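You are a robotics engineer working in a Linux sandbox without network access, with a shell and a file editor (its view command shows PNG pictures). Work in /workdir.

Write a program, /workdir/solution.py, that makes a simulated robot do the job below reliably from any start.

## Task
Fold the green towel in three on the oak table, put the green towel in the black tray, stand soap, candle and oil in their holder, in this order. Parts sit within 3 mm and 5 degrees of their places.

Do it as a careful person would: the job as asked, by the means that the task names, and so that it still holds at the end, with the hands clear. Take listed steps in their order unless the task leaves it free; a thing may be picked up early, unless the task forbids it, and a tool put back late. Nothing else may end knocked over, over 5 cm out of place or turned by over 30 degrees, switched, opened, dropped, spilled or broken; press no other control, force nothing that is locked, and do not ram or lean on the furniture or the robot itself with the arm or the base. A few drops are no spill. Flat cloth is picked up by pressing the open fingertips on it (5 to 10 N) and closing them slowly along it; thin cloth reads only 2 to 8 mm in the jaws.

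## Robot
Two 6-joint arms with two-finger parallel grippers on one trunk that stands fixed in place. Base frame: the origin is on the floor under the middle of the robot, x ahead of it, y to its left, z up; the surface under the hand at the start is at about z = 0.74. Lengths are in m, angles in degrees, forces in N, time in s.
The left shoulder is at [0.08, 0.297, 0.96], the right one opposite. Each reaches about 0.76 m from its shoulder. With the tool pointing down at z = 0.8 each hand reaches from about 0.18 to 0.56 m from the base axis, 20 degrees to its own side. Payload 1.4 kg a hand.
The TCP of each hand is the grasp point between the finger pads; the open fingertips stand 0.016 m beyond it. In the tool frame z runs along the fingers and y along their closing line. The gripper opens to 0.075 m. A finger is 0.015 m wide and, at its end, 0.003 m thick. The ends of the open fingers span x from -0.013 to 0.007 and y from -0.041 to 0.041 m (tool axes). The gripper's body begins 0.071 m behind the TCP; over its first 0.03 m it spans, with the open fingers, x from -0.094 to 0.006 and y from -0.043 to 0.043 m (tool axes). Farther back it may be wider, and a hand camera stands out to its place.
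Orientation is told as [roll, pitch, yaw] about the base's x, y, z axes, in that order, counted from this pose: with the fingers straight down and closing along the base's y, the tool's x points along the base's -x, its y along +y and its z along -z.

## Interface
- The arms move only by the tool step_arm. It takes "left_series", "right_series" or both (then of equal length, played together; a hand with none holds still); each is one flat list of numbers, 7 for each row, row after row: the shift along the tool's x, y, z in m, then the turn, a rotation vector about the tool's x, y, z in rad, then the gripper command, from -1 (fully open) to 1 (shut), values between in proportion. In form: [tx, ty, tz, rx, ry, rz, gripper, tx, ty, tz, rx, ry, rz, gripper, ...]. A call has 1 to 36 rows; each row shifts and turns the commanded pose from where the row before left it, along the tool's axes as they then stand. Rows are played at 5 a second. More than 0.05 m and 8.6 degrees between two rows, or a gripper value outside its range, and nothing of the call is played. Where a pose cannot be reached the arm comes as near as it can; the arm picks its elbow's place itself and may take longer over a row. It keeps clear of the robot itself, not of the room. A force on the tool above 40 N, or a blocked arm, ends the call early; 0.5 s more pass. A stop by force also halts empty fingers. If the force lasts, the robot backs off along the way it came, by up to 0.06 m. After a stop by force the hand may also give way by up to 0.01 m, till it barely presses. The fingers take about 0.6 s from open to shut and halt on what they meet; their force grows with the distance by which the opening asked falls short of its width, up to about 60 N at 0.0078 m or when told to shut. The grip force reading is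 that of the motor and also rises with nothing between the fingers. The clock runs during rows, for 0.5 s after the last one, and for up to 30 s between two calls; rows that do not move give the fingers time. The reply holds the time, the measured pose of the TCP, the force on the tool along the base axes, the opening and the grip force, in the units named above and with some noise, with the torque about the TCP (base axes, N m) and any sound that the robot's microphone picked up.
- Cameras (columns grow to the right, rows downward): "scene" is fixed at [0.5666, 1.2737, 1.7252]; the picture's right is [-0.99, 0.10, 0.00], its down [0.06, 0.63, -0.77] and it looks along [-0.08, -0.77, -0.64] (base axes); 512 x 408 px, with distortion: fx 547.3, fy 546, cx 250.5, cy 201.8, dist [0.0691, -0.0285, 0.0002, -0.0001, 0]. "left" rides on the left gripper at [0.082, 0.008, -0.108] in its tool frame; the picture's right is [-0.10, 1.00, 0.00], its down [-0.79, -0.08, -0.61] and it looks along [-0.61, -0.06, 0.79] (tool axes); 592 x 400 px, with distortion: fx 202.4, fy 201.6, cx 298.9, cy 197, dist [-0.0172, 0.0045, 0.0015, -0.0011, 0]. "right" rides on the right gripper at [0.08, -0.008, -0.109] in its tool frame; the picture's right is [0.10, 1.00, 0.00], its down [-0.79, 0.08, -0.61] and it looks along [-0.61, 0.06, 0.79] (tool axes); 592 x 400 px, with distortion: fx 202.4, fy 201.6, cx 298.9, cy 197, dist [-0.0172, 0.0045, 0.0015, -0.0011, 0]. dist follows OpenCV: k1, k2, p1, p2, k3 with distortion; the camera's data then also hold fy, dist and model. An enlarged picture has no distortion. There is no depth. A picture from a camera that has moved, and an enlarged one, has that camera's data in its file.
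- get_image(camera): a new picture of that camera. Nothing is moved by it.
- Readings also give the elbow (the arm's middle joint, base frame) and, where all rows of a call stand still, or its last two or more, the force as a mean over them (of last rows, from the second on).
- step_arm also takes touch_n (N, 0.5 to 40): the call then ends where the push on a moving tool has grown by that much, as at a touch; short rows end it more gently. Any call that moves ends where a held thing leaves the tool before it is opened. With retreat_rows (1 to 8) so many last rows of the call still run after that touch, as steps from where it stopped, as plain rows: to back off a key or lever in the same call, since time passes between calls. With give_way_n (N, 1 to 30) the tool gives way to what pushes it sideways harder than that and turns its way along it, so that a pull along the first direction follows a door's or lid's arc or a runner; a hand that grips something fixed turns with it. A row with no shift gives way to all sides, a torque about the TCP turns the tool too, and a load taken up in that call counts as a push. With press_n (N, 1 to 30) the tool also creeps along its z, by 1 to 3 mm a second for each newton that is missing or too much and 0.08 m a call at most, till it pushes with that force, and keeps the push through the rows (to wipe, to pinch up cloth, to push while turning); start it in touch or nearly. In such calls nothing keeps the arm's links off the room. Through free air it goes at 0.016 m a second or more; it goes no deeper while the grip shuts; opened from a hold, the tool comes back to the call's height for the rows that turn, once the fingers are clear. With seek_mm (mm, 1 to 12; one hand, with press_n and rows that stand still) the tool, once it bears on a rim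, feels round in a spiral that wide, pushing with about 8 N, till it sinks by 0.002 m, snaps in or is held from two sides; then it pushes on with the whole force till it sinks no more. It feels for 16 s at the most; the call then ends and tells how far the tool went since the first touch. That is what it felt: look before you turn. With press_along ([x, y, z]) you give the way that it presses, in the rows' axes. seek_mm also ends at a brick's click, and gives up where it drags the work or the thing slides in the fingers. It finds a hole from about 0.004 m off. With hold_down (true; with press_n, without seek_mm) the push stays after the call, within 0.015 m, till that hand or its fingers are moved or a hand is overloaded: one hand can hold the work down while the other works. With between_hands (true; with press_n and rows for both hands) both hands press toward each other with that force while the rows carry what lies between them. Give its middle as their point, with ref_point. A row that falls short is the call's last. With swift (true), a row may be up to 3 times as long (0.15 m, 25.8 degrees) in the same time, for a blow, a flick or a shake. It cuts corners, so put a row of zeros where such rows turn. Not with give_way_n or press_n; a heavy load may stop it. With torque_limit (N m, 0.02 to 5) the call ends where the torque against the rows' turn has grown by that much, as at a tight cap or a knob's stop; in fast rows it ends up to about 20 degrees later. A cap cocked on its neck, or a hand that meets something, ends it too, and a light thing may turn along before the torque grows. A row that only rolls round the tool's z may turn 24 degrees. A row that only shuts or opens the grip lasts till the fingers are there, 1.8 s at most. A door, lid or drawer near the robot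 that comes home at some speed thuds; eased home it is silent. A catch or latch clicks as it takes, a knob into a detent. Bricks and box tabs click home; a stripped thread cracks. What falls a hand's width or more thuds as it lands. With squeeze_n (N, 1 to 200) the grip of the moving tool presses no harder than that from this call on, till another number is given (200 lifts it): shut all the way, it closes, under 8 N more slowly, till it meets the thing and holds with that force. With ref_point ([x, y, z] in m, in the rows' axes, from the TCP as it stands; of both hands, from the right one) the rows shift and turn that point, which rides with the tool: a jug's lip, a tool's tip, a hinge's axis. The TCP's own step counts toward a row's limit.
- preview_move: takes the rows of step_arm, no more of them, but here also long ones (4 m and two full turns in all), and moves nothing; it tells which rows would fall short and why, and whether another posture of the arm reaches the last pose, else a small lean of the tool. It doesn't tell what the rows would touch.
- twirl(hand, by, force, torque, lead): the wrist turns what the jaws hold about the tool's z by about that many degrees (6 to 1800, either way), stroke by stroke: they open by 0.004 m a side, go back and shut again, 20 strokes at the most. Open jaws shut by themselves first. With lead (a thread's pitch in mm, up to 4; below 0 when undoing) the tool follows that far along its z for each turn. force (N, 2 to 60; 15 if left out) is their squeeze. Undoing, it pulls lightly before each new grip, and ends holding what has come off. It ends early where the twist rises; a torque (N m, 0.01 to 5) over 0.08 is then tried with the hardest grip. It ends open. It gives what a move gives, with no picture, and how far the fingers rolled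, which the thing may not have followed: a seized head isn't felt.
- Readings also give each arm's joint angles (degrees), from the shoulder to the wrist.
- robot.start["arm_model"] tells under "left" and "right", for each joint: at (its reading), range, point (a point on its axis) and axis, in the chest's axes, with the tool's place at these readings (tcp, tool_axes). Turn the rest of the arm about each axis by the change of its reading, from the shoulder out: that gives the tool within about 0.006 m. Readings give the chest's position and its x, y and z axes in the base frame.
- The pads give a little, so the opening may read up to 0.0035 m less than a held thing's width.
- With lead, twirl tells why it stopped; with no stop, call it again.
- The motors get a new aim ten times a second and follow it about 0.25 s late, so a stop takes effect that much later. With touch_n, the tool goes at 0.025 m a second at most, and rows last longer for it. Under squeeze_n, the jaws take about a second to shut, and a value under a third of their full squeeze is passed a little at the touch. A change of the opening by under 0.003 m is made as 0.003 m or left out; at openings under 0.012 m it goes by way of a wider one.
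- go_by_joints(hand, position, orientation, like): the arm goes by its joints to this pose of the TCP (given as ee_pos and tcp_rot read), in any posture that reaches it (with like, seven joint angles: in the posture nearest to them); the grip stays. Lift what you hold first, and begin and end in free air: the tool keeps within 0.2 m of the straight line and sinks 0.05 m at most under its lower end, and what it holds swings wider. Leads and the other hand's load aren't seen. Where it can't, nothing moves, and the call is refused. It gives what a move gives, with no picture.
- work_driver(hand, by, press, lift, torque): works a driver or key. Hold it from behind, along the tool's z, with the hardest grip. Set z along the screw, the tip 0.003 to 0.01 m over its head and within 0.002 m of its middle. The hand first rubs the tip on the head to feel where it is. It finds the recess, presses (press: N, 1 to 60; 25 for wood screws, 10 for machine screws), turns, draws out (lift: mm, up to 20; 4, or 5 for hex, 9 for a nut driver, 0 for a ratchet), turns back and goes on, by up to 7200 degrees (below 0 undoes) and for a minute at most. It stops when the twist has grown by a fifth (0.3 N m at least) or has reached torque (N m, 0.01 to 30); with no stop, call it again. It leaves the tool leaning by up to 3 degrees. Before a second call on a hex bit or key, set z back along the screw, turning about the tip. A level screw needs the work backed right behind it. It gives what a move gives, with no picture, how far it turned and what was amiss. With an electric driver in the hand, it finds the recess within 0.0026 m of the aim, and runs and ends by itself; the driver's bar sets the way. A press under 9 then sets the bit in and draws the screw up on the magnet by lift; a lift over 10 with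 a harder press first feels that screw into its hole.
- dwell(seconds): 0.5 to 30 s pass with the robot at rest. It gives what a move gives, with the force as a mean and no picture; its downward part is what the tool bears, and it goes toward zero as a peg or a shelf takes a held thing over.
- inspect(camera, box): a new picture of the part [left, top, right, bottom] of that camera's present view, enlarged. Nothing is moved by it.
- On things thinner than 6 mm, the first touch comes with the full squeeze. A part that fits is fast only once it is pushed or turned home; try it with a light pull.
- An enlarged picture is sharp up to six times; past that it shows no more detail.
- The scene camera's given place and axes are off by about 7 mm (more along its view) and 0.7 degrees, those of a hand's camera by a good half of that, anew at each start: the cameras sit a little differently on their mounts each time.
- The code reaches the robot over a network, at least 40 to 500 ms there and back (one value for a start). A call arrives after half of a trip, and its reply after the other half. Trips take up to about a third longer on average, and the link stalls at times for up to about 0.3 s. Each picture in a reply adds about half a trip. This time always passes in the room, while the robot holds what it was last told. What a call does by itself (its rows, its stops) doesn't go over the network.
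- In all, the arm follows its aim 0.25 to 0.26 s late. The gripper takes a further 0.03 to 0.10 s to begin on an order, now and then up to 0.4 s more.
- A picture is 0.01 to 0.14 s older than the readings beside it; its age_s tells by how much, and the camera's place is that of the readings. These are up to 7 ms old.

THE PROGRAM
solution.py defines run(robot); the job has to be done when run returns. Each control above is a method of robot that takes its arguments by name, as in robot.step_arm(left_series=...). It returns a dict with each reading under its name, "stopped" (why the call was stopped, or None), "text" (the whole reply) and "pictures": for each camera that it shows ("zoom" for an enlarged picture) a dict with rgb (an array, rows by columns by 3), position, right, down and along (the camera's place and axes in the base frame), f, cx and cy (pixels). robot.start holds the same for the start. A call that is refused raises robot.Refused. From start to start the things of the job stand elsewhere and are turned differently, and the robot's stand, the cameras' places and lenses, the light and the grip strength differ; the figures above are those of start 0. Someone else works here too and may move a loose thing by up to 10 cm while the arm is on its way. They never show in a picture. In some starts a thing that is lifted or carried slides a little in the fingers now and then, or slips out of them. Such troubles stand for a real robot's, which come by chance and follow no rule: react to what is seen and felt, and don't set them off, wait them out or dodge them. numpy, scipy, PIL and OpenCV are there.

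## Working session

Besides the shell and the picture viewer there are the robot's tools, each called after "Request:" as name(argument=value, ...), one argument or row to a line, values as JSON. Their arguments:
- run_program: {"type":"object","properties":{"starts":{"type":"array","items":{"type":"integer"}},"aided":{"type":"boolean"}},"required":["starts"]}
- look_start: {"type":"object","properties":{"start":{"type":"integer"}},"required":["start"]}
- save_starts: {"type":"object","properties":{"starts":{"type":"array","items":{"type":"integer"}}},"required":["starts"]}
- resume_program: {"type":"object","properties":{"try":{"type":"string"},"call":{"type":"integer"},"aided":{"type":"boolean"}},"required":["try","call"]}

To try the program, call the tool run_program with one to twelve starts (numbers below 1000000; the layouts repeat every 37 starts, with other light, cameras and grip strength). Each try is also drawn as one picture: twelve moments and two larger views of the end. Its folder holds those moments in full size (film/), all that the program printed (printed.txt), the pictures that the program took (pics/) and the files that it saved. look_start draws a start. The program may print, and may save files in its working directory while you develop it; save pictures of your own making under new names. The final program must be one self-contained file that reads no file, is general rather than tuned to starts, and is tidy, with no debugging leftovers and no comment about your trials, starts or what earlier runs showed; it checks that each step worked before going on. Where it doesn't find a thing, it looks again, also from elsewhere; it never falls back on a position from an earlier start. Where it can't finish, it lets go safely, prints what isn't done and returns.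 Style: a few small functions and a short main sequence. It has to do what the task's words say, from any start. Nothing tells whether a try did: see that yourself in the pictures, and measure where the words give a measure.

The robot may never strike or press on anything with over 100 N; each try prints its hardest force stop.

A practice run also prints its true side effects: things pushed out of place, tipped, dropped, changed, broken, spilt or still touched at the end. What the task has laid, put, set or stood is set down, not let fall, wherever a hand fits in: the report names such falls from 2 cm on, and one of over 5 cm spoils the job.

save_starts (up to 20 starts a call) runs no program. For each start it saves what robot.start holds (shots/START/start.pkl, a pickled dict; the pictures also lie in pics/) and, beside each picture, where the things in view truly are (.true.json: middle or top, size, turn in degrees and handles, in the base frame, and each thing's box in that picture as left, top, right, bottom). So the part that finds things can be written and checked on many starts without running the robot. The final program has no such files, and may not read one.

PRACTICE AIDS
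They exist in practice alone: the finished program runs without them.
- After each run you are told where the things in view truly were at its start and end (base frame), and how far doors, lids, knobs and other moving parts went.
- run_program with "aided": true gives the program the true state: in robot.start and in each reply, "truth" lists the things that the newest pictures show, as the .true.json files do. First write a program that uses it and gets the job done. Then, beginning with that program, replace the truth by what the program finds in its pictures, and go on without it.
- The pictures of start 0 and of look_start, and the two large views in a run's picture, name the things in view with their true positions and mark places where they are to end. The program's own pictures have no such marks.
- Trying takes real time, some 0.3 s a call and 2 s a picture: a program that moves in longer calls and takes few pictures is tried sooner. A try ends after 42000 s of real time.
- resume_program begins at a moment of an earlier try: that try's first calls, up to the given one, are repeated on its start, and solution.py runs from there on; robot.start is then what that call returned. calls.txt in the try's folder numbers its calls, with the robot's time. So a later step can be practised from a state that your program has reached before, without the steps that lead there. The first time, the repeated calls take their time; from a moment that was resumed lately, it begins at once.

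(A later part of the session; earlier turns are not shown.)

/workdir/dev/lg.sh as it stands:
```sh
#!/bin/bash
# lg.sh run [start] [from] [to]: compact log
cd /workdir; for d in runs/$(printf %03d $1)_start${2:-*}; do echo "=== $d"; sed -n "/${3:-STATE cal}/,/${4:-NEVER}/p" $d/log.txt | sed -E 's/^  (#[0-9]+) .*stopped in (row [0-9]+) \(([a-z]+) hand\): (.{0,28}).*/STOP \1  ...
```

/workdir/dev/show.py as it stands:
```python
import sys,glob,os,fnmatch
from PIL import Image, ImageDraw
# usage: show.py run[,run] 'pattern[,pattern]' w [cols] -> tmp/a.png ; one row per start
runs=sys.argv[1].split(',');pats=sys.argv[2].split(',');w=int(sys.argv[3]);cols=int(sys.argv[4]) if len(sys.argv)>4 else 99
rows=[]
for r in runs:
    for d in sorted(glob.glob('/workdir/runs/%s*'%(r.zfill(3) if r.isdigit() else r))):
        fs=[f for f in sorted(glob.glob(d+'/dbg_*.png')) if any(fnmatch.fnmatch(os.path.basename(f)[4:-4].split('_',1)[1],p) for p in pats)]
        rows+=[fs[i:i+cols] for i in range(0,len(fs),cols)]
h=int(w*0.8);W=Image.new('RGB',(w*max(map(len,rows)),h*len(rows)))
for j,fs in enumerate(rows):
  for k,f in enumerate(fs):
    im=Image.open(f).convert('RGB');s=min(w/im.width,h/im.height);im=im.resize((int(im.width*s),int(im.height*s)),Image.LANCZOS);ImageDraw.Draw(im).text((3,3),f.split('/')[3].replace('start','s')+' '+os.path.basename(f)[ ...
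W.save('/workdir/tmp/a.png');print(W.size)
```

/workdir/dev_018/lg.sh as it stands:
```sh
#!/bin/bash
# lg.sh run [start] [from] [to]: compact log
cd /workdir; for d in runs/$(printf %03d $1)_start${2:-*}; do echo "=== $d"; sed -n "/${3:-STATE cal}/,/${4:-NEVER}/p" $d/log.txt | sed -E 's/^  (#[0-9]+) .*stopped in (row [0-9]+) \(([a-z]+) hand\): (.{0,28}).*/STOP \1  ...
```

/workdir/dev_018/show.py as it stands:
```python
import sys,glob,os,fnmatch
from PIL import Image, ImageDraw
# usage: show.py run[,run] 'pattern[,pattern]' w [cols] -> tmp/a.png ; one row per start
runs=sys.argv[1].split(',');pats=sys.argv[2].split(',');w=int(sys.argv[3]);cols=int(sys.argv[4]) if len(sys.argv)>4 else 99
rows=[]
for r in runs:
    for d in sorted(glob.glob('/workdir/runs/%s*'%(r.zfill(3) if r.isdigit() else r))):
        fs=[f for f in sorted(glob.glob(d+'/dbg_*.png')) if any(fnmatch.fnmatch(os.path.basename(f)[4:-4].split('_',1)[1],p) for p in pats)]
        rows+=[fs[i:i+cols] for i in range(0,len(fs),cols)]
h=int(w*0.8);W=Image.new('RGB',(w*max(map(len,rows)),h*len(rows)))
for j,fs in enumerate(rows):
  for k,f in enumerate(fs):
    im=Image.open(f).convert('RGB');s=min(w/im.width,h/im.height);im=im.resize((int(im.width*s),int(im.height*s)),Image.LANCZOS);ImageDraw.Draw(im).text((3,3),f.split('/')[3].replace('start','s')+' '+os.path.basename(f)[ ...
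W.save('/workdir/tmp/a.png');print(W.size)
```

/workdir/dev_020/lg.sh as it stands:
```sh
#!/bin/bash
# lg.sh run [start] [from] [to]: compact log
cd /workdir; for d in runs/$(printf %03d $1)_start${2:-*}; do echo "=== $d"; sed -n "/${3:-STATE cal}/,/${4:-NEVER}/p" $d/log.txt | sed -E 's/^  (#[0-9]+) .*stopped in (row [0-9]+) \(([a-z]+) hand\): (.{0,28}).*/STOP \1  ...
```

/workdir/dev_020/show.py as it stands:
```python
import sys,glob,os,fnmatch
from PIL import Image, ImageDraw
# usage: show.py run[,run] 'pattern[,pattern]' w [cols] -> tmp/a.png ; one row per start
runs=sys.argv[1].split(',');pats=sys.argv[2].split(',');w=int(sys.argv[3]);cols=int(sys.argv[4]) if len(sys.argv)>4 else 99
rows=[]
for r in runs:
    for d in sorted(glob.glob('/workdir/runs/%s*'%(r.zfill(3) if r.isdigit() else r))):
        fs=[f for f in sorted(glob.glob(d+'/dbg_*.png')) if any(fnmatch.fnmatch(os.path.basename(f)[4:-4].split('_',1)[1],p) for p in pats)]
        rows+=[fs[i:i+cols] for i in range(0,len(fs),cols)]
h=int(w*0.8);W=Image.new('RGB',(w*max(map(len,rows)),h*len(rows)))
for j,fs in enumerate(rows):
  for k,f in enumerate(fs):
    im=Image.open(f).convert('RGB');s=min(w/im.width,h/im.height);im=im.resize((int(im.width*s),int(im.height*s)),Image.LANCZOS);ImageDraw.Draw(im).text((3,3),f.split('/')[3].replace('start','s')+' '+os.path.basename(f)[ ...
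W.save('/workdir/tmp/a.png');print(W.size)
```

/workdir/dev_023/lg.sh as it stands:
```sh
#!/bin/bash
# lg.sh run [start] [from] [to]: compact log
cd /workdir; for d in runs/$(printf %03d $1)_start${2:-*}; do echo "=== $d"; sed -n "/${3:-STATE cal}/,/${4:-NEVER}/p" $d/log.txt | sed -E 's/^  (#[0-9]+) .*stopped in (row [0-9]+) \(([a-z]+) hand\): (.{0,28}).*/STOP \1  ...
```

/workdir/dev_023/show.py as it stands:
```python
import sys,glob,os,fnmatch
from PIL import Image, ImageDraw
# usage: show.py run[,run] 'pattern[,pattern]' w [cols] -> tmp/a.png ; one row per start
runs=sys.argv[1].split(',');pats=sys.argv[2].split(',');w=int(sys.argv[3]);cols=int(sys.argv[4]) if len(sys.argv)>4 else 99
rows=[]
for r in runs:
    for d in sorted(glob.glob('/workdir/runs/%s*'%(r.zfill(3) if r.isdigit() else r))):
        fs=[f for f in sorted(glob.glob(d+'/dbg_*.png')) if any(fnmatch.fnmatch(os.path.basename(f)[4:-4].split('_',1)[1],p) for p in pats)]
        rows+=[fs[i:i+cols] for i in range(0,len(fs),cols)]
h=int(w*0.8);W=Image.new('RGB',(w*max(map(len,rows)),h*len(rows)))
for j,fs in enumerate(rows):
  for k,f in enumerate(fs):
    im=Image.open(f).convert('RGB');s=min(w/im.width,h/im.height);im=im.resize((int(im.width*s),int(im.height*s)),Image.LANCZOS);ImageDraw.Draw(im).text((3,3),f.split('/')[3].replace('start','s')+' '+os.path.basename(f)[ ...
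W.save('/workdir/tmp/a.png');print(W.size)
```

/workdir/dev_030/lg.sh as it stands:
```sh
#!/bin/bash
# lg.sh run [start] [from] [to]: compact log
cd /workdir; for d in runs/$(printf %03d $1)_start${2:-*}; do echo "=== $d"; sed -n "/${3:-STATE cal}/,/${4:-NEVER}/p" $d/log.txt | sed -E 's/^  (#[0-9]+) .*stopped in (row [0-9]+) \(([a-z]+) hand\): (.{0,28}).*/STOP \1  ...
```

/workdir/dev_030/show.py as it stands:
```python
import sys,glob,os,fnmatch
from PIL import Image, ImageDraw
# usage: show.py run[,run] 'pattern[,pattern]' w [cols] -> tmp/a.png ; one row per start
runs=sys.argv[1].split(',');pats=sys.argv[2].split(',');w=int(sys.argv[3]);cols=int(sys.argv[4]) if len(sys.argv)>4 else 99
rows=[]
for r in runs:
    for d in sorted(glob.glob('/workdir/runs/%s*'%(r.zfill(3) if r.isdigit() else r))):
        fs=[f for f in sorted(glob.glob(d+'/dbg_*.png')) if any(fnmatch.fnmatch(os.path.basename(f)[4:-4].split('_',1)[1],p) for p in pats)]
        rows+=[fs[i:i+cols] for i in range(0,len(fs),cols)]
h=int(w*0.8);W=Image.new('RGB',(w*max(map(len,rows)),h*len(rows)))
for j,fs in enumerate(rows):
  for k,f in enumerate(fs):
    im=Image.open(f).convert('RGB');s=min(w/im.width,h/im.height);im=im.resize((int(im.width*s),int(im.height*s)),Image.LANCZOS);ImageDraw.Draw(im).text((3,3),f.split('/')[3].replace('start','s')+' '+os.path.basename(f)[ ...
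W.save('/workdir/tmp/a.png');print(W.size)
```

```bash
cd /workdir; cat dev/p8_items.py; cat dev/p2_things.py
```

```text
# ---------------------------------------------------------------- handling the items

GRIP_HEIGHT = {"soap": 0.042, "candle": 0.04, "oil": 0.044}
LIFT, SQUEEZE = 0.07, 20
Hold = namedtuple("Hold", "cost T width")
Transfer = namedtuple("Transfer", "cost arm pick place")


def strain(arm, T, opening, obstacles):
    """How awkward a pose is for picking or placing; infinite if it is out of reach or too near to something."""
    if abs(T[2, 1]) > 0.1 or T[2, 2] > -0.4 or not (arm.reaches(T, 7) and arm.reaches(shifted(T, LIFT * UP), 5)):
        return np.inf
    gap = min(clearance(T, opening, obstacles), lowest_point(T) - TABLE + 0.003)
    if gap < 0.004:
        return np.inf
    q, slack = joints_for(arm.shoulder, T)
    return 3 * (1 + T[2, 2]) + max(0, 1 - gap / 0.015) + max(0, 1 - slack / 25) + 0.05 * abs(q[5])


def blocks_view(T, point, obstacles):
    """Whether something stands between a hand's camera and a point."""
    sight = np.linspace(point, apply(T, CAMERA_PLACE), 12)[3:]
    return distance.cdist(sight, obstacles).min() < 0.012


def best_holds(cell, arm, item, T, spare):
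    """For each kind of grip, the least awkward hold on an item in some pose, with the jaws so much wider than it."""
    holds, obstacles = {}, cell.obstacles(item)
    obstacles = obstacles[np.argsort(np.linalg.norm(obstacles - T[:3, 3], axis=1))[:700]]
    for yaw, tilt in product(range(0, 360, 90 if item.name == "soap" else 15), range(-60, 61, 5)):
        grip = pose(GRIP_HEIGHT[item.name] * UP, tool(rad(yaw), rad(tilt))) @ pose(-0.008 * UP * (abs(tilt) > 40))
        width = item.size[1 if yaw % 180 == 0 else 0]
        cost = strain(arm, T @ grip, min(width + spare, WIDEST), obstacles) + 10 * width - min(tilt, 0) / 30
        if cost < holds.get((tilt, width), [np.inf])[0]:
            cost += 0.4 * blocks_view(T @ grip, T[:3, 3], obstacles)
            holds[tilt, width] = min(holds.get((tilt, width), (np.inf,)), Hold(cost, T @ grip, width), key=lambda hold: hold[0])
    return holds


def best_transfer(cell, item, start, goal):
    """The best way to take an item from one pose to another with one grip; None if there is none."""
    choices = []
    for arm in cell.arms:
        if max(norm(T[:3, 3] - arm.shoulder) for T in (start, goal)) < 0.8:
            picks, places = best_holds(cell, arm, item, start, 0.025), best_holds(cell, arm, item, goal, 0.012)
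            choices += [Transfer(picks[kind].cost + 1.5 * places[kind].cost, arm, picks[kind], places[kind])
                        for kind in picks if kind in places]
    return min(choices, key=lambda transfer: transfer.cost, default=None)


def seat_of(cell, item):
    return cell.holder.T @ pose([*SEATS[item.name], PLATE])


def free_places(cell, item, keep_lane_free):
    """Places on the table with room for an item, the handiest first."""
    places = plan_grid(pose([0.4, 0.2, TABLE]), 0.6, 0.04).reshape(-1, 3)
    room = np.minimum(distance.cdist(places[:, :2], np.vstack([cell.obstacles(item), cell.heap])[:, :2]).min(1),
                      -outside(cell.table.T, TABLE_SIZE, places))
    good = (room > 0.05) & (outside(cell.tray.T, TRAY_SIZE, places) > 0) & ~(keep_lane_free & in_the_way(cell, cell.lane, places))
    reach = np.min([np.linalg.norm((places - arm.shoulder)[:, :2], axis=1) for arm in cell.arms], axis=0)
    cost = np.linalg.norm(places - item.middle, axis=1) + 2 * np.abs(reach - 0.4) - 5 * np.minimum(room, 0.085)
    return [places[i] for i in np.argsort(cost) if good[i] and 0.25 < reach[i] < 0.6][:25]


def way_aside(cell, item, keep_lane_free):
    """A transfer to a free place on the table from which the item can go on to its seat."""
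    for place in free_places(cell, item, keep_lane_free):
        for yaw in rad(range(0, 180 if item.name == "soap" else 1, 45)):
            T = upright(place, cell.left.bearing(place) + yaw)
            transfer = best_transfer(cell, item, item.T, T)
            if transfer and best_transfer(cell, item, T, seat_of(cell, item)):
                return transfer
    raise Failed(f"the {item.name} is out of reach")


def close_view(cell, arm, thing, border=0.03):
    """An enlarged view of a thing from a hand, without the parts that other items hide."""
    view = arm.zoom(arm.look(), surroundings(thing, border))
    for item in (cell.things[name] for name in ITEMS):
        if item is not thing and (thing is cell.holder or norm(item.middle - view.T[:3, 3]) < norm(thing.middle - view.T[:3, 3])):
            view.hidden |= view.cover(item.points, 0.003 * view.scale(item.middle))
    return view


def pick(cell, item, transfer):
    """Look at an item from just above its hold, and take it; returns its pose in the hand."""
    arm, hold, before = transfer.arm, transfer.pick, item.T
    grip, arm.opening = inverse(before) @ hold.T, WIDEST
    park(arm.other)
    travel({arm: shifted(hold.T, LIFT * UP)}, rest=2)
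    view = close_view(cell, arm, item)
    share = sharpen(item, view); show_fit(view, [item], 'pick'); log('pick', round(share, 2), (1000 * (item.T - before)[:2, 3]).round(1)); dump(cell, 'pick', view, item) #D
    if share < 0.55 or norm((item.T - before)[:3, 3]) > 0.012:
        raise Failed(f"the {item.name} is not where it was")
    if item.name != "soap" and item.T[2, 2] > 0.5:
        item.T = pose(item.T[:3, 3], before[:3, :3])
    arm.opening = min(hold.width + 0.025, WIDEST)
    move({arm: [shifted(item.T @ grip, rise * UP) for rise in (0.035, 0.005)]}, step=0.02)
    settle(arm, item.T @ grip, 0.0015)
    play({arm: [(arm.read, 0)] * 3}, squeeze_n=SQUEEZE)
    if abs(arm.width - hold.width) > 0.006:
        raise Failed(f"the {item.name} is not between the fingers")
    held = inverse(arm.T) @ item.T
    return shifted(held, [0, -apply(held, GRIP_HEIGHT[item.name] * UP)[1], 0])


def bring(cell, arm, item, held, T):
    """Carry a held item to a pose, low over the table and rising over what is in the way."""
    obstacles = np.vstack([cell.obstacles(item), cell.heap])

    def lifted(U):
        for rise in np.arange(0, 0.2, 0.01):
            V = shifted(U, rise * UP)
            load = apply(V @ held, item.own_skin)
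            if (min(load[:, 2].min(), lowest_point(V)) > TABLE + 0.018 and clearance(V, arm.width, obstacles) > 0.012
                    and distance.cdist(load, obstacles).min() > 0.018):
                break
        return V

    goal = T @ inverse(held)
    ends = lifted(shifted(arm.T, 0.02 * UP)), lifted(goal)
    stations = [lifted(arm.eased(U)) for U in arm.arc(ends[1], ends[0], 24)]
    heights = ndimage.maximum_filter1d([U[2, 3] for U in [ends[0]] + stations], 3)
    stations = [arm.raised(shifted(U, (z - U[2, 3]) * UP), TABLE) for U, z in zip([ends[0]] + stations, heights)]
    move({arm: stations + [goal]}, step=0.025, rest=2)


def look_at_load(cell, arm, item, held):
    """See whether an item has slid in the fingers; returns its pose in the hand."""
    item.T = before = arm.T @ held
    view = close_view(cell, arm, item, 0.02)
    share = refine(item, view, (0.012, 0.006, 0.003), (0, 0, 0.01, 0, 0, 0)); show_fit(view, [item], 'held') #D
    sunk = before[2, 3] - item.T[2, 3]; item.T = before; log('load', round(share, 2), 'sunk', round(1000 * sunk, 1), 'true', true_error(cell, item)); dump(cell, 'held', view, item) #D
    item.T = shifted(before, -sunk * UP) if share > 0.5 and sunk > 0.003 else before
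    return inverse(arm.T) @ item.T


def look_at_holder(cell, arm):
    before = cell.holder.T
    view = close_view(cell, arm, cell.holder, 0.02)
    share = refine(cell.holder, view, (0.012, 0.006, 0.003), (0.003, 0.003, 0, 0, 0, 0.03)); show_fit(view, [cell.holder], 'seat') #D
    log('holder', round(share, 2), (1000 * (cell.holder.T - before)[:2, 3]).round(1), 'true', true_error(cell, cell.holder)); dump(cell, 'seat', view, cell.holder) #D
    for item, place in cell.seated.items():
        item.T = cell.holder.T @ place
    if share < 0.4:
        raise Failed("the holder is not where it was")


def feel_in(arm, T):
    """Lower a held item into a pose; where it lands on the rim, lift it and try a little to the side."""
    drift = np.zeros(3)
    for offset in np.vstack([np.zeros((2, 3)), ring(0.002, 0, count=6), ring(0.004, 0, count=10)]):
        settle(arm, shifted(T, offset - drift + 0.019 * UP), 0.0007)
        above = arm.T[:3, 3]
        press([arm], 4, [0] * 15)
        log('tap', (1000 * (above - T[:3, 3])).round(1), (1000 * (arm.T - T)[:3, 3]).round(1)) #D
        if arm.T[2, 3] - T[2, 3] < 0.0065:
            return
        drift = at(arm.T[:3, 3] - above, 0)
        move({arm: [shifted(arm.T, 0.016 * UP)]}, step=0.01)
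    raise Failed("the item does not go into its seat")


def release(arm):
    set_jaws([arm], min(arm.width + 0.012, WIDEST), 3, squeeze_n=200)
    move({arm: [shifted(arm.T, 0.02 * UP), arm.raised(shifted(arm.T, LIFT * UP), TABLE)]}, step=0.02)


def set_on_table(cell, arm, item, held, T):
    bring(cell, arm, item, held, shifted(T, 0.02 * UP))
    held = look_at_load(cell, arm, item, held)
    move({arm: [shifted(T, 0.006 * UP) @ inverse(held)]}, step=0.01, rest=1)
    press([arm], 3, [0] * 10)
    item.T = pose(at(apply(arm.T, held[:3, 3]), T[2, 3]), T[:3, :3])
    release(arm)


def set_aside(cell, item, keep_lane_free):
    transfer = way_aside(cell, item, keep_lane_free)
    goal = transfer.place.T @ inverse(transfer.pick.T) @ item.T
    log('ASIDE', item.name, transfer.arm.name, item.T[:2, 3], goal[:2, 3], 'tilt', round(np.degrees(np.arccos(-transfer.place.T[2, 2])))) #D
    set_on_table(cell, transfer.arm, item, pick(cell, item, transfer), goal)


def is_seated(cell, arm, item):
    """Whether a hand's camera sees an item standing in its seat."""
    seat = item.T = cell.holder.T @ cell.seated[item]
    view = close_view(cell, arm, item)
    share = refine(item, view, (0.012, 0.006, 0.003), (0.01, 0.01, 0, 0, 0, 0.05)); show_fit(view, [item], 'placed') #D
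    off, item.T = norm((item.T - seat)[:3, 3]), seat
    log('SEATED', round(share, 2), round(1000 * off, 1), true_in_holder(cell, item)); dump(cell, 'placed', view, item) #D
    return share > 0.5 and off < 0.005


def stand_in_holder(cell, item):
    transfer = best_transfer(cell, item, item.T, seat_of(cell, item))
    if transfer is None:
        set_aside(cell, item, False)
        transfer = best_transfer(cell, item, item.T, seat_of(cell, item))
    if transfer is None:
        raise Failed(f"the {item.name} cannot be brought to its seat")
    arm, origin = transfer.arm, item.T
    log('PLAN', item.name, arm.name, 'tilt', round(np.degrees(np.arccos(-transfer.place.T[2, 2]))), transfer.place.width, round(transfer.cost, 2)) #D
    place = inverse(cell.holder.T) @ transfer.place.T @ inverse(transfer.pick.T) @ item.T
    held = pick(cell, item, transfer)
    try:
        bring(cell, arm, item, held, shifted(cell.holder.T @ place, 0.035 * UP))
        held = look_at_load(cell, arm, item, held)
        look_at_holder(cell, arm)
        feel_in(arm, cell.holder.T @ place @ inverse(held))
    except Failed:
        if abs(arm.width - transfer.pick.width) < 0.006 and arm.opening == 0:
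            set_on_table(cell, arm, item, held, origin)
        raise
    release(arm)
    cell.seated[item] = place
    if not is_seated(cell, arm, item):
        del cell.seated[item]
        raise Failed(f"the {item.name} does not stand in its seat")


def examine(cell, item):
    """See from close by whether an item stands or has fallen over, and how."""
    arm = min(cell.arms, key=lambda arm: norm(item.middle - arm.shoulder))
    look_down(arm, item.middle, 0.2)
    view, fits = close_view(cell, arm, item, 0.06), []
    for item.T in resting_poses(item):
        fits.append((sharpen(item, view) + 0.1 * item.T[2, 2], item.T))
    item.T = max(fits, key=lambda entry: entry[0])[1]; show_fit(view, [item], 'examine'); log('examine', item.name, sorted(round(f[0], 2) for f in fits)[-4:], item.T[2, 2].round(1), true_error(cell, item)) #D


def find_loose_items(cell, closely):
    """Find the items that are not seated yet; after trouble, also the holder, and the items from close by."""
    loose = [cell.things[name] for name in ITEMS if cell.things[name] not in cell.seated]
    survey(cell, ["holder"] * (closely and not cell.seated) + [item.name for item in loose])
    for item in loose if closely else ():
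        examine(cell, item)


# ---------------------------------------------------------------- rigid things

HOLDER_SIZE, PLATE = (0.128, 0.109), 0.015
ITEMS = ("soap", "candle", "oil")
SEATS = {"soap": (0.0, 0.0354), "candle": (-0.0282, -0.0208), "oil": (0.033, -0.0206)}
RIMS = [along_loop(rectangle((0.0655, 0.0235), PLATE + 0.011, SEATS["soap"]), 0.005)[0],
        ring(0.0257, PLATE + 0.011, SEATS["candle"]), ring(0.019, PLATE + 0.014, SEATS["oil"])]


class Thing:
    """A rigid thing: the corners of its convex shape, and the pose of the middle of its foot."""

    def __init__(self, name, shape, size):
        self.name, self.shape, self.size = name, np.vstack(shape), size
        self.T = None

    @property
    def middle(self):
        return apply(self.T, self.size[2] / 2 * UP)

    @property
    def points(self):
        return apply(self.T, self.shape)

    @cached_property
    def own_skin(self):
        loop = self.shape[cv2.convexHull(self.shape[:, :2].astype(np.float32), returnPoints=False)[:, 0]] * [1, 1, 0]
        points = along_loop(loop, 0.008)[0]
        walls = [points + z * UP for z in np.arange(self.size[2], 0, -0.015)]
        return np.vstack(walls if self.name == "tray" else walls + [points / 2 + self.size[2] * UP])

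    @property
    def skin(self):
        """Points all over its surface."""
        return apply(self.T, self.own_skin)

    def outline(self, view, T=None):
        """The corners of the shape that form its outline in a view."""
        pixels = view.pixels(apply(self.T if T is None else T, self.shape)).astype(np.float32)
        return self.shape[cv2.convexHull(pixels, returnPoints=False)[:, 0]]

    def blot(self, view, T=None):
        """Centre and area of its outline in a view."""
        return hull_middle(view.pixels(apply(self.T if T is None else T, self.shape)))


def rounded(size, radius, z):
    corners = ring(radius, z, count=20) @ turn(np.pi / 20 * UP).T
    return corners + np.sign(corners) * [size[0] / 2 - radius, size[1] / 2 - radius, 0]


def box(size, edge):
    inner = np.array(size[:2]) - 2 * edge
    return [rectangle(inner, 0), rectangle(inner, size[2])] + [
        rectangle(inner + grown, z) for z in (edge, size[2] - edge) for grown in ((2 * edge, 0), (0, 2 * edge))]


def new_things():
    return {thing.name: thing for thing in (
        Thing("table", [rectangle(TABLE_SIZE)], TABLE_SIZE + (0.0,)),
        Thing("tray", [rounded(TRAY_SIZE, 0.012, z) for z in (0.002, 0.018)], TRAY_SIZE + (0.022,)),
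        Thing("holder", [rectangle(HOLDER_SIZE, PLATE)], HOLDER_SIZE + (0.03,)),
        Thing("soap", box((0.0595, 0.0178, 0.06), 0.002), (0.06, 0.018, 0.06)),
        Thing("candle", [ring(0.0227, 0.001), ring(0.0227, 0.053), ring(0.021, 0.055)], (0.046, 0.046, 0.055)),
        Thing("oil", [ring(0.0165, 0), ring(0.0165, 0.058), ring(0.011, 0.084)], (0.033, 0.033, 0.084)))}


def edge_matches(thing, view, reach):
    """Points on the part of a thing's outline that shows, and the picture's edge near each: pixel, normal, strength."""
    points, ways = along_loop(thing.outline(view), max(thing.size) / 25)
    pixels = view.pixels(apply(thing.T, points))
    ahead = view.pixels(apply(thing.T, points + 1e-3 * ways)) - pixels
    normals = np.column_stack([ahead[:, 1], -ahead[:, 0]]) / (np.linalg.norm(ahead, axis=1, keepdims=True) + 1e-9)
    span = np.clip(reach * view.scale(thing.middle), 2, 60)
    offsets = np.arange(-span - 1, span + 1.01, 0.5)
    lines = pixels[:, None] + offsets[:, None] * normals[:, None]
    values = np.where(view.shows(lines, 1), sample(view.contrast(thing.name), lines), np.nan)
    drop = np.nan_to_num(values[:, :-4] - values[:, 4:])
    best = np.argmax(drop * (1 - 0.5 * (offsets[2:-2] / span) ** 2), axis=1)
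    peak = np.maximum(drop, 0) ** 2 * (np.abs(np.arange(drop.shape[1]) - best[:, None]) <= 3)
    found = pixels + normals * ((peak @ offsets[2:-2]) / (peak.sum(1) + 1e-12))[:, None]
    strength, shown = np.clip(drop[np.arange(len(best)), best] / 0.06, 0, 1), np.isfinite(values).all(1)
    return points[shown], found[shown], normals[shown], strength[shown]


def refine(thing, view, reaches, leeway=(0.05, 0.05, 0, 0, 0, 0.5), frame=None):
    """Fit a thing's pose to a view's edges, within a leeway in some frame; returns how much of its outline matches."""
    frame = pose(thing.middle) if frame is None else frame
    scale, start, x = view.scale(thing.middle), inverse(frame) @ thing.T, np.zeros(6)
    for reach in reaches:
        points, found, normals, strength = edge_matches(thing, view, reach)

        def gaps(x):
            pixels = view.pixels(apply(frame @ motion(x * leeway) @ start, points))
            return ((pixels - found) * normals).sum(1) / max(reach * scale / 4, 0.5)

        x = optimize.least_squares(lambda x: np.r_[gaps(x) * strength, x], x, loss="cauchy", max_nfev=12).x
        thing.T = frame @ motion(x * leeway) @ start
    return float(((np.abs(gaps(x)) < 2) * strength).sum() / max(len(points), 15))


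def best_rectangle(view, thing, filling, yaws, step, allowed=None):
    """Score and pose of the rectangle with the clearest edges, among those that a mask fills well."""
    image, best = view.contrast(thing.name), (-np.inf, None)
    a, b = (round(side / 2 / step) for side in thing.size[:2])
    for yaw in yaws:
        grid = plan_grid(upright([0.5, -0.1, TABLE + thing.shape[:, 2].max()], yaw), 0.8 + a * step, step)
        pixels = view.pixels(grid)
        values = np.where(view.shows(pixels), sample(image, pixels), np.nan)
        score = cv2.blur(sample(filling, pixels), (2 * a + 1, 2 * b + 1))
        for axis, half, length in ((1, a, (1, 2 * b + 1)), (0, b, (2 * a + 1, 1))):
            rise = np.nan_to_num(np.roll(values, -1, axis) - np.roll(values, 1, axis))
            rise = cv2.blur(np.clip(rise / 0.12, -1, 1), length)
            score += (np.roll(rise, half, axis) - np.roll(rise, -half, axis)) / 4
        if allowed is not None:
            score[~allowed(grid)] = -np.inf
        cell = np.unravel_index(np.argmax(score), score.shape)
        best = max(best, (score[cell], upright(at(grid[cell], TABLE), yaw)), key=lambda entry: entry[0])
    return best


def brass_share(view, T):
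    """How well the parts of the holder that differ from its stone agree with its rims in this pose."""
    walls = np.zeros(view.size[::-1], np.uint8)
    for rim, share in product(RIMS, np.linspace(0, 1, 8)):
        loop = view.pixels(apply(T, rim - share * (rim[0, 2] - PLATE) * UP))
        cv2.polylines(walls, [loop.round().astype(np.int32)], True, 1, max(1, round(0.002 * view.scale(T[:3, 3]))))
    plate = view.cover(apply(T, rectangle(np.array(HOLDER_SIZE) - 0.01, PLATE))) & ~view.hidden
    if not walls[plate].any():
        return 0.0
    colour = view.hsv[1][plate]
    return float(np.nan_to_num(np.corrcoef(walls[plate], np.abs(colour - np.median(colour)))[0, 1]))


def overlap(a, b):
    return (a & b).sum() / max((a | b).sum(), 1)


def spot_item(item, view, table):
    """Set an item's pose from the best patch of its colour on the table; returns whether there is one."""
    mask = view.mask(item.name) & ~view.hidden
    for pixels in blobs(mask, 4):
        middle = view.on_plane(pixels.mean(0), TABLE + item.size[2] / 2)
        area = len(pixels) / view.scale(middle) ** 2
        if outside(table.T, TABLE_SIZE, middle) < 0 and (0.00003 if item.name == "oil" else 0.0005) < area < 0.008:
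            item.T = max((upright(at(middle, TABLE), yaw) for yaw in rad(range(0, 180 if item.name == "soap" else 1, 10))),
                         key=lambda T: overlap(view.cover(apply(T, item.shape)), mask))
            return True
    return False


def resting_poses(item):
    """The poses in which an item may stand or lie about where it is."""
    middle, (_, thickness, height) = item.middle, item.size
    standing = [upright(at(middle, TABLE), yaw) for yaw in rad(range(0, 180 if item.name == "soap" else 1, 30))]
    on_side = pose([0, height / 2, thickness / 2], turn([np.pi / 2, 0, 0]))
    return standing + [upright(at(middle, TABLE), yaw) @ on_side for yaw in rad(range(0, 360, 30))]


def spot_flat(thing, view, table):
    """Set the pose of the tray or the holder from its rectangle on the table; returns whether it shows."""
    colour, step = {"tray": ("black", 0.01), "holder": ("stone", 0.005)}[thing.name]
    score, T = best_rectangle(view, thing, view.mask(colour) * 0.6, rad(np.arange(-90, 90, 6)), step,
                              lambda grid: outside(table.T, TABLE_SIZE, grid) < -0.04)
    if score > 0.55:
        thing.T = T
    return score > 0.55


def sharpen(thing, view):
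    """Fit a thing that is roughly known to a close view; returns the share of its outline that matches."""
    if thing.name == "tray":
        return refine(thing, view, (0.04, 0.02, 0.012))
    if thing.name in ITEMS:
        return refine(thing, view, (0.03, 0.015, 0.007, 0.003))
    start, tries = thing.T, []
    for quarter in range(4):
        thing.T = start @ upright(0, quarter * np.pi / 2)
        tries.append((refine(thing, view, (0.015, 0.007, 0.004)), thing.T))
    share, thing.T = max(tries, key=lambda entry: 0.3 * entry[0] + brass_share(view, entry[1]))
    return share
```

```bash
cd /workdir; python dev/show.py 30 'diag,flaps' 300 6
```

```text
(1200, 1440)
```

View /workdir/tmp/a.png

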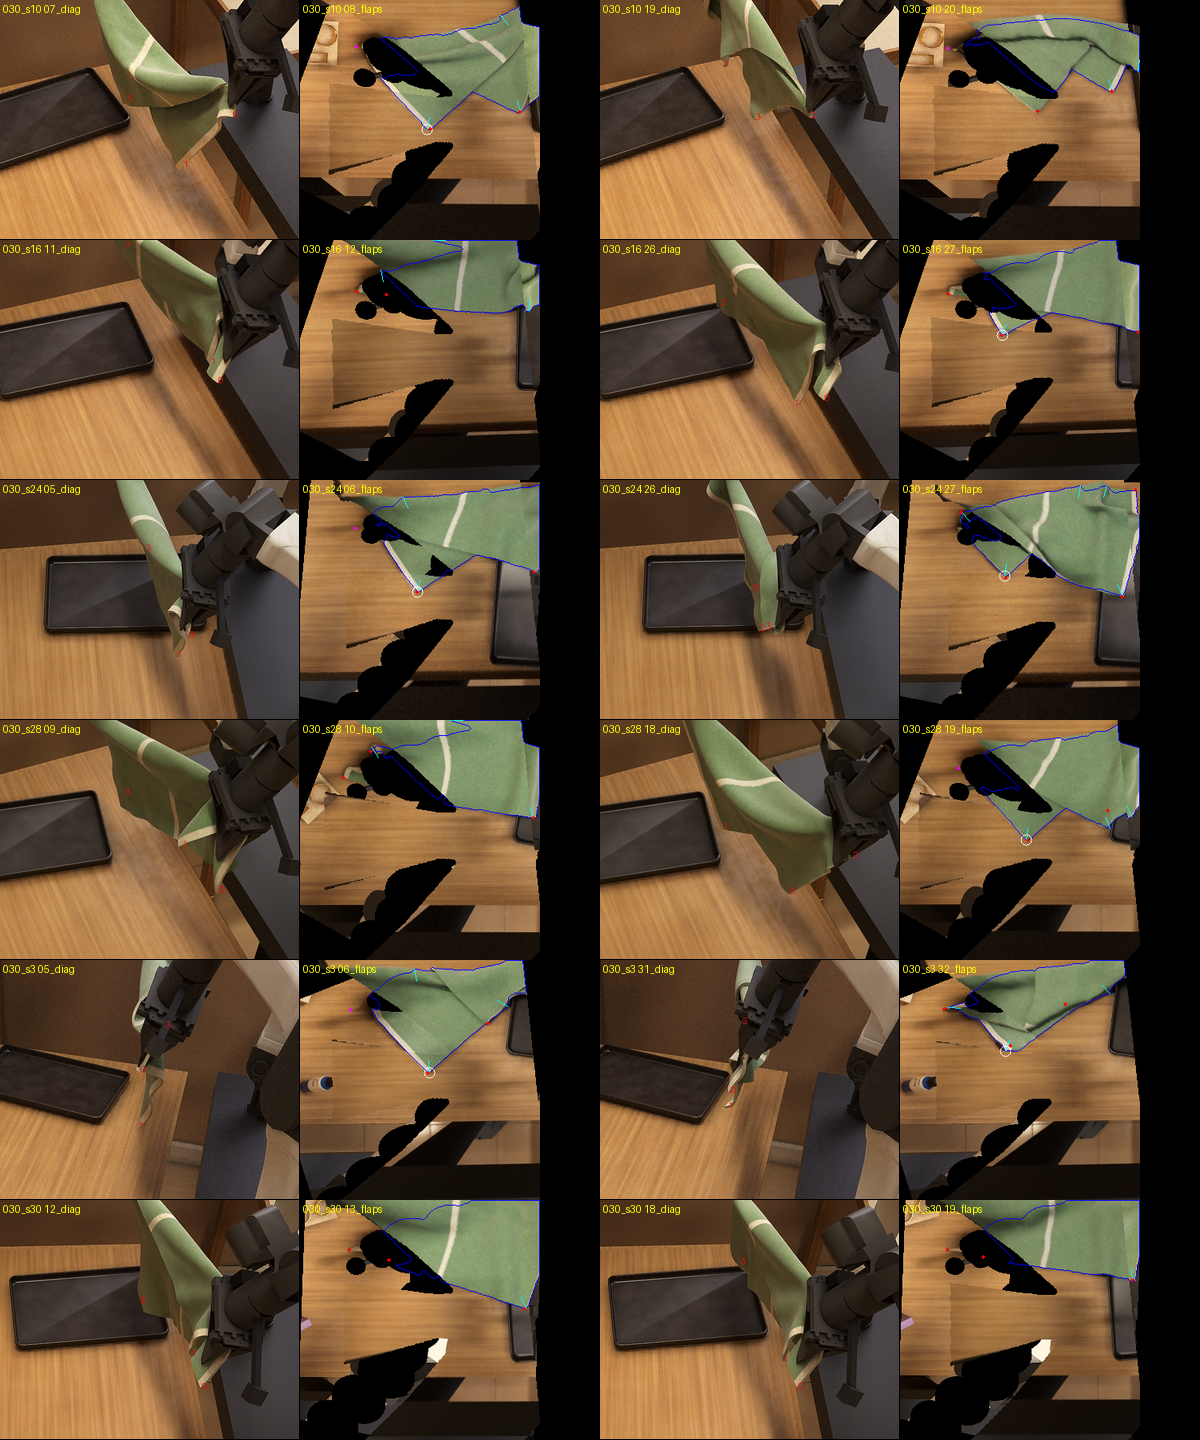

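```bash
cd /workdir; X='HANG|aim' bash dev/lg.sh 30 | cut -c1-2600
```

```text
=== runs/030_start10
LANE [.32 -.14] 0;PINCH r 0 4.9 tilt 0 twist -60 r:c2@8;TIP .495 [24 40 48] [12 -8 31] [0 -2 31];GRASP 3.0;STRETCH [434 444 453 465] 452 l:c0@19 r:c2@12;TIP .546 [18 42 46] [9 -3 2] [7 -5 5];GRASP 2.7;STRETCH [495 516 535] 535 l:c0@20 r:c2@13;STOP #77 row 5 right the held thing left the tool;PINCH r 0 .8 tilt 0 twist -15 l:c0@21 r:c1@32;STRETCH [250] 248 l:c0@23 r:c1@32;STRETCH [246 266] 266 l:c0@21 r:c3@179;NEAR .0 .0 [[11 138 4] [179 36 3] [280 129 44] [132 22 7]];FAILED no short edge of the towel lies open ['do_towel' 'fold_towel' 'spread_out' 'peg_near_edge'];STOP #112 row 12 right the held thing left the tool;PINCH r 0 4.9 tilt 0 twist 0 r:c0@28;TIP .512 [48 44 30] [-4 4 -3] [-3 0 5];GRASP 33.4;TIP .514 [42 48 50] [5 -5 -1] [-2 3 5];GRASP 3.4;STRETCH [449 461 471 482 490] 474 l:c2@13 r:c0@15;FAILED a hand did not get where it was sent ['do_towel' 'fold_towel' 'spread_out' 'take_short_edge' 'hang_up' 'carry' 'move'];FAILED persist it failed too often ['persist'];
=== runs/030_start15
LANE [.35 -.02] 0;PINCH r 0 6.7 tilt 28 twist -60 r:c2@25;TIP .488 [30 40 60] [2 1 8] [2 4 14];GRASP 4.4;OFF .047;STRETCH [432 442 466 476 485 494] 446 l:c0@24 r:c2@38;STOP #43 row 12 right the arm was blocked; the com;FAILED a hand did not get where it was sent ['do_towel' 'put_down' 'carry' 'move'];FAILED a hand did not get where it was sent ['do_towel' 'fold_towel' 'spread_out' 'take_short_edge' 'lift_heap' 'find_towel' 'park' 'travel' 'move'];FAILED persist it failed too often ['persist']; File "solution.py" line 2032 in run; File "solution.py" line 2148 in experiment; File "solution.py" line 897 in park; File "solution.py" line 891 in travel; File "solution.py" line 531 in move;<run_path>.Failed: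 a hand did not get where it was sent;
=== runs/030_start16
LANE [.33 -.05] 0;PINCH r 0 6.2 tilt 0 twist 0 r:c2@19;TIP .493 [58 50 34] [-5 19 7] [-6 12 14];GRASP 33.9;TIP .491 [66 58 44] [-1 -4 8] [-5 -1 16];GRASP .0;TIP .493 [54 36 20] [3 10 10] [4 2 16];GRASP 32.0;TIP .494 [58 54 34] [0 8 6] [-4 4 14];GRASP 3.5;STRETCH [446 465 485 503 519 532] 525 l:c0@34 r:c2@15;TIP .499 [56 74 50] [-12 -6 -2] [13 0 11];TIP .419 [70 44 54] [-34 42 20] [-1 63 -16];GRASP 28.1;TIP .434 [40 36 36] [-29 85 62] [17 108 -16];GRASP 3.9;STRETCH [425 445 466 485 504 524 544] 544 l:c0@35;FAILED the towel slipped out of the fingers ['do_towel' 'fold_towel' 'spread_out' 'take_short_edge' 'take_diagonal' 'stretch'];PINCH r 0 7.4 tilt 0 twist 0 r:c2@61;TIP .382 [30 34 22] [5 0 32] [-6 6 37];GRASP 4.3;STRETCH [337 355 374 388 403 413 422] 407 l:c0@53 r:c2@70;TIP .512 [62 70 54] [-51 -41 -8] [-14 -3 0];TIP .49 [34 64 52] [-53 -14 4] [-12 -2 18];GRASP 4.3;STRETCH [454 474 494 512 530] 526 l:c0@55 r:c2@32;STOP #254 row 5 right the held thing left the tool;PINCH r 0 .0 tilt 16 twist 0 l:c0@51;PINCH r 1 3.5 tilt 28 twist -30 l:c0@51 r:c1@46;STRETCH [122 131 137 143] 130 l:c0@52 r:c1@46;STRETCH [137 143 148] 141 l:c0@48 r:c1@46;NEAR .159 .172 [[-33 79 6] [224 -167 4] [186 50 6] [-14 -33 27]];PEG [3.5 8.2] .125 tilt [31 24] l:c0@23 r:c1@44;STRETCH [123 132 138 143] 132 l:c0@17 r:c1@47;NEAR .174 .208 [[-25 64 3] [1 -91 3] [179 -37 3] [250 -163 5]];PEG [7.0 6.2] .158 tilt [22 16] l:c0@32 r:c1@15;STRETCH [155 165 172 178] 166 l:c0@32 r:c1@18;NEAR .206 .22 [[-20 92 3] [26 -105 3] [305 20 3] [141 -160 3]];STOP #336 row 12 left the held thing left the tool;PEG [4.3 3.9] .125 tilt [30 28] l:c0@55 r:c1@27;STRETCH [126 144 153 159 165] 152 l:c0@48 r:c1@25;NEAR .219 .24 [[250 -58 3] [118 -78 3] [-36 75 10] [36 -107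 4]];PEG [7.4 6.6] .19 tilt [17 8] l:c0@19 r:c1@8;STRETCH [184 191 197 210] 201 l:c0@19 r:c1@8;NEAR .236 .236 [[-9 113 3] [181 -136 3] [295 -25 3] [18 -96 24]];STOP #385 row 10 left the held thing left the tool;PEG [7.4 7.4] .136 tilt [24 24] l:c0@59 r:c1@34;STRETCH [134 141 147 152] 141 l:c0@54 r:c1@32;FAILED the towel does not lie down straight ['do_towel' 'fold_towel' 'spread_out'];FAILED persist it failed too often ['persist'];
=== runs/030_start24
LANE [.33 -.03] 0;PINCH r 0 6.0 tilt 28 twist -45 r:c2@17;TIP .521 [38 52 36] [-2 -10 7] [-4 -10 12];GRASP 3.9;STRETCH [475 495 514 533] 528 l:c0@27 r:c2@28;STOP #53 row 11 right the held thing left the tool;PINCH r 0 2.2 tilt 0 twist -15 l:c0@26 r:c1@31;STRETCH [192] 192 l:c0@27 r:c1@31;STRETCH [187 198 207 216] 205 l:c0@25 r:c1@37;NEAR .253 .224 [[1 109 3] [-1 -105 3] [166 -10 3] [305 -110 3]];STOP #79 row 9 left the held thing left the tool;PEG [6.9 8.1] .126 tilt [29 28] l:c0@85 r:c1@36;STRETCH [120 130 138 145] 137 l:c0@75 r:c1@37;NEAR .181 .216 [[-64 119 3] [36 -91 3] [141 10 3] [367 -35 3]];PEG [8.9 4.0] .166 tilt [18 16] l:c0@74 r:c1@28;STRETCH [160 167 172] 165 l:c0@72 r:c1@52;NEAR .222 .242 [[53 122 3] [61 -95 3] [172 -14 3] [372 -34 3]];STOP #126 row 9 left the held thing left the tool;PEG [10.9 7.6] .125 tilt [28 28] l:c0@56 r:c1@51;STRETCH [117 124 129 133] 124 l:c0@67 r:c1@48;NEAR .221 .236 [[81 101 3] [64 -100 3] [217 5 3] [366 -36 3]];STOP #150 row 9 left the held thing left the tool;PEG [9.5 7.6] .186 tilt [16 16] l:c0@42 r:c1@26;STRETCH [182 190 194 198] 188 l:c0@39 r:c1@26;NEAR .226 .226 [[240 -34 3] [58 -115 3] [84 97 16] [342 -63 3]];STOP #174 row 8 left the held thing left the tool;PEG [6.1 7.0] .126 tilt [28 28] l:c0@78 r:c1@48;STRETCH [118 124 129] 122 l:c0@110 r:c1@46;FAILED the towel does not lie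 down straight ['do_towel' 'fold_towel' 'spread_out'];PINCH r 0 8.3 tilt 0 twist 0 r:c1@31;TIP .397 [72 62 52] [-25 40 -48] [-30 50 -42];TIP .396 [70 80 82] [27 32 -44] [26 53 -42];TIP .396 [114 98 58] [-34 -79 -36] [-41 -69 -31];GRASP 4.6;STRETCH [355 377 398 416 435 450 464 475 485] 468 l:c3@44 r:c1@86;PINCH r 0 5.3 tilt 16 twist 0 l:c3@35 r:c2@43;STRETCH [148 167 174 178] 171 l:c3@41 r:c2@43;STRETCH [170 176 181] 174 l:c3@45 r:c2@44;NEAR .187 .17 [[169 53 4] [219 -39 2] [61 78 6] [-30 -87 6]];PEG [4.0 4.6] .125 tilt [28 28] l:c3@41 r:c2@33;STRETCH [124 141 160 176 183 189] 179 l:c3@61 r:c2@33;NEAR .235 .276 [[199 154 3] [143 -133 3] [36 150 6] [-31 -121 11]];STOP #323 row 5 left the held thing left the tool;PEG [.0 5.0] .226 tilt [8 8] r:c2@32;NEAR .246 .278 [[198 154 3] [133 -133 3] [21 151 6] [-45 -120 11]];PEG [.0 5.0] .228 tilt [8 8] r:c2@31;NEAR .24 .284 [[197 154 3] [128 -133 3] [8 153 7] [-31 -122 14]];PEG [.0 7.0] .234 tilt [8 8] r:c2@29;NEAR .228 .28 [[195 155 3] [122 -133 3] [-11 149 7] [-33 -129 14]];PEG [3.4 7.0] .231 tilt [8 8] l:c3@49 r:c2@33;FAR .282 [-.144 .134 -.144 .152] [[192 150 3] [185 -138 3] [11 111 13] [-42 -129 23]];PEG [4.0 5.3] .246 tilt [8 8] l:c3@27 r:c2@56;FIRST .29 [.211 .009] [[191 152 3] [205 -138 3] [
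=== runs/030_start28
LANE [.33 -.06] 0;PINCH r 0 4.4 tilt 24 twist 0 r:c2@40;TIP .493 [54 32 44] [-5 16 14] [1 4 27];GRASP 32.0;TIP .507 [58 52 34] [-3 17 2] [-3 7 12];GRASP 31.7;TIP .492 [50 46 46] [-8 17 22] [3 -10 29];GRASP 3.9;STRETCH [438 453 462 470 477] 461 l:c0@57 r:c2@38;FAILED a hand did not get where it was sent ['do_towel' 'fold_towel' 'spread_out' 'take_short_edge' 'hang_up' 'carry' 'move'];PINCH r 0 9.1 tilt 28 twist 0 r:c1@110;TIP .334 [28 40 58] [24 -10 -6] [23 -4 2];GRASP 8.6;STRETCH [304 323 335 344 354] 344 l:c2@33 r:c1@92;TIP .507 [54 28 28] [-42 -50 10] [0 -3 26];GRASP 3.1;STRETCH [477 498 518 536] 536 l:c2@37 r:c0@21;STOP #172 row 4 right the held thing left the tool;PINCH r 0 .0 tilt 0 twist 0 l:c2@36;PINCH r 1 5.7 tilt 0 twist 0 l:c2@36 r:c3@34;STRETCH [217] 212 l:c2@36 r:c3@34;STRETCH [213 222 229 234] 222 l:c2@35 r:c3@32;OFF .071;NEAR .253 .232 [[133 -34 3] [300 -63 2] [-2 122 33] [-5 -141 3]];STOP #205 row 13 left the held thing left the tool;PEG [3.9 5.2] .132 tilt [26 24] l:c2@77 r:c3@62;STRETCH [129 136 141] 133 l:c2@72 r:c3@60;NEAR .29 .286 [[172 133 3] [98 -122 3] [-18 165 3] [-23 -123 3]];PEG [5.2 4.2] .236 tilt [8 8] l:c2@36 r:c3@35;FAR .289 [-.144 .148 -.146 .152] [[290 139 6] [272 -155 3] [-38 146 16] [-29 -146 16]];PEG [4.7 4.7] .248 tilt [8 8] l:c1@141 r:c3@131;FIRST .294 [.19 -.001] [[186 147 4] [188 -150 3] [35 149 53] [34 -145 52]];PACK [.297 .178] .95 ([[146 0 3] [-146 0 4] [-154 137 9] [144 141 10]] .35 .782);END 12.0;TRAY [.329 .187] .9 -.005 ([[166 0 14] [-166 0 15] [-111 99 22] [104 124 25]] .36 .775) [2. 4.];
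=== runs/030_start3
LANE [.33 -.09] 0;STOP #17 row 10 right the held thing left the tool;PINCH r 0 3.2 tilt 28 twist -45 r:c2@41;TIP .51 [48 38 20] [61 -100 79] [10 -22 26];GRASP 3.5;STRETCH [468 487 507 523 540] 533 l:c0@38 r:c2@33;STOP #63 row 5 right the held thing left the tool;PINCH r 0 .0 tilt 0 twist 0 l:c0@40;PINCH r 1 3.9 tilt 4 twist 0 l:c0@40 r:c1@37;STRETCH [206] 204 l:c0@40 r:c1@37;STRETCH [204 213 218 222] 211 l:c0@39 r:c1@35;NEAR .257 .24 [[243 -26 3] [-8 -140 3] [-5 139 11] [284 136 3]];PEG [6.0 3.7] .14 tilt [29 24] l:c0@91 r:c1@60;STRETCH [140 149 154 158] 148 l:c0@89 r:c1@57;NEAR .193 .272 [[-1 157 3] [-12 -125 3] [158 51 3] [185 -18 3]];STOP #119 row 13 right the held thing left the tool;PEG [6.2 4.1] .225 tilt [16 8] l:c0@42 r:c1@26;STRETCH [223 233 238 243] 232 l:c0@40 r:c1@24;NEAR .286 .284 [[141 -74 3] [22 -131 3] [216 214 3] [29 162 20]];PEG [6.9 .0] .234 tilt [12 8] l:c0@38;NEAR .276 .284 [[141 -75 3] [25 -132 3] [214 214 3] [45 155 21]];STOP #156 row 12 left the held thing left the tool;PEG [7.4 3.9] .234 tilt [11 8] l:c0@34 r:c1@34;FAR .291 [-.146 .146 -.144 .148] [[165 185 3] [177 -105 3] [13 147 18] [9 -144 14]];STOP #174 row 11 left the held thing left the tool;PEG [6.2 .0] .242 tilt [8 14] l:c0@10;FAR .277 [-.15 .144 -.142 .146] [[165 185 3] [177 -105 3] [20 147 14] [22 -144 14]];STOP #187 row 12 left the held thing left the tool;PEG [4.8 .0] .238 tilt [8 14] l:c0@15;FAR .287 [-.146 .148 -.14 .148] [[165 185 3] [183 -105 4] [24 148 14] [27 -145 14]];STOP #200 row 12 left the held thing left the tool;PEG [3.2 .9] .238 tilt [8 15] l:c0@18 r:c1@54;FIRST .175 [.26 .097] [[233 196 3] [91 108 3] [55 164 134] [176 -92 4]];FIRST .173 [.257 .098] [[114 107 2] [176 -90 6] [43 197 148] [232 196 6]];FIRST .21 [.254 .085] [[128 110 5] [175 -88 7] [230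 196 7] [13 187 117]];FAILED the towel's end does not lie down flat ['do_towel' 'fold_towel' 'lay_first_layer'];PINCH r 0 5.3 tilt 0 twist 0 r:c2@26;TIP .494 [48 36 34] [-2 -6 24] [-7 2 32];GRASP 5.5;STRETCH [436 456 476 494 512 529 542] 533 l:c0@47 r:c2@27;PINCH r 0 4.1 tilt 16 twist -30 l:c0@52 r:c1@10;STRETCH [140 146 150] 143 l:c0@48 r:c1@11;STRETCH [139 145 148] 141 l:c0@46 r:c1@22;NEAR .179 .142 [[31 105 3] [32 -51 3] [384 -30 11] [208 -53 3]];FAILED no short edge of the towel lies open ['do_towel' 'fold_towel' 'spread_out' 'peg_near_edge'];FAILED persist it failed too often ['persist'];
=== runs/030_start30
LANE [.32 -.11] 0;PINCH r 0 7.4 tilt 32 twist 60 r:c2@29;TIP .521 [42 52 58] [3 5 7] [2 10 14];TIP .51 [8 16 38] [-36 38 32] [-5 11 26];GRASP 3.1;STRETCH [443 454 462 468] 457 l:c0@42 r:c2@34;TIP .464 [64 72 46] [-1 -11 2] [20 -9 14];TIP .454 [74 82 54] [-80 38 4] [-50 -61 -16];TIP .456 [80 66 38] [9 -54 6] [28 -27 21];GRASP .0;TIP .461 [56 66 40] [-27 -2 9] [8 10 14];GRASP 3.4;STRETCH [449 470 489 509 527 542] 537 l:c0@41 r:c2@5;TIP .457 [106 100 26] [32 -43 -21] [59 31 15];GRASP .0;TIP .445 [14 78 82] [-65 18 -22] [-49 77 26];GRASP 4.7;STRETCH [429 449 469 489 507 519 527 533] 522 l:c0@41 r:c2@15;TIP .469 [84 46 12] [3 -47 -5] [41 -10 19];GRASP .0;TIP .47 [134 72 68] [4 -12 6] [27 17 15];TIP .473 [44 56 48] [3 -48 11] [17 -51 14];FAILED a hand did not get where it was sent ['do_towel' 'fold_towel' 'spread_out' 'take_short_edge' 'take_diagonal' 'take_lowest' 'grasp_tip' 'move'];PINCH r 0 10.2 tilt 0 twist -30 r:c1@67;TIP .472 [58 54 38] [-9 -3 4] [-7 6 11];TIP .473 [36 52 58] [9 -2 4] [8 2 11];GRASP .6;TIP .471 [46 48 44] [-1 25 29] [-16 58 14];GRASP .0;TIP .475 [48 54 54] [7 -3 5] [4 5 11];GRASP 1.5;TIP .477 [36 52 56] [2 11 1] [6 8 10];GRASP 1.2;FAILED the hanging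 tip of the towel cannot be caught ['do_towel' 'fold_towel' 'spread_out' 'take_short_edge' 'take_diagonal' 'take_lowest'];FAILED persist it failed too often ['persist'];
=== runs/030_start36
LANE [.33 -.06] 0;PINCH r 0 4.8 tilt 20 twist -15 r:c2@39;STOP #24 row 16 right the arm was blocked; the com;FAILED a move was stopped: stopped in row 16 (right hand): the arm was blocked; the commanded pose is now the measured one ['do_towel' 'put_down' 'carry' 'move'];FAILED a hand did not get where it was sent ['do_towel' 'fold_towel' 'spread_out' 'take_short_edge' 'lift_heap' 'find_towel' 'park' 'travel' 'move'];FAILED persist it failed too often ['persist']; File "solution.py" line 2032 in run; File "solution.py" line 2148 in experiment; File "solution.py" line 897 in park; File "solution.py" line 891 in travel; File "solution.py" line 531 in move;<run_path>.Failed: a hand did not get where it was sent;
```

```bash
cd /workdir; python dev/show.py 30 'hang,open,far' 200 10
```

```text
(2000, 1280)
```

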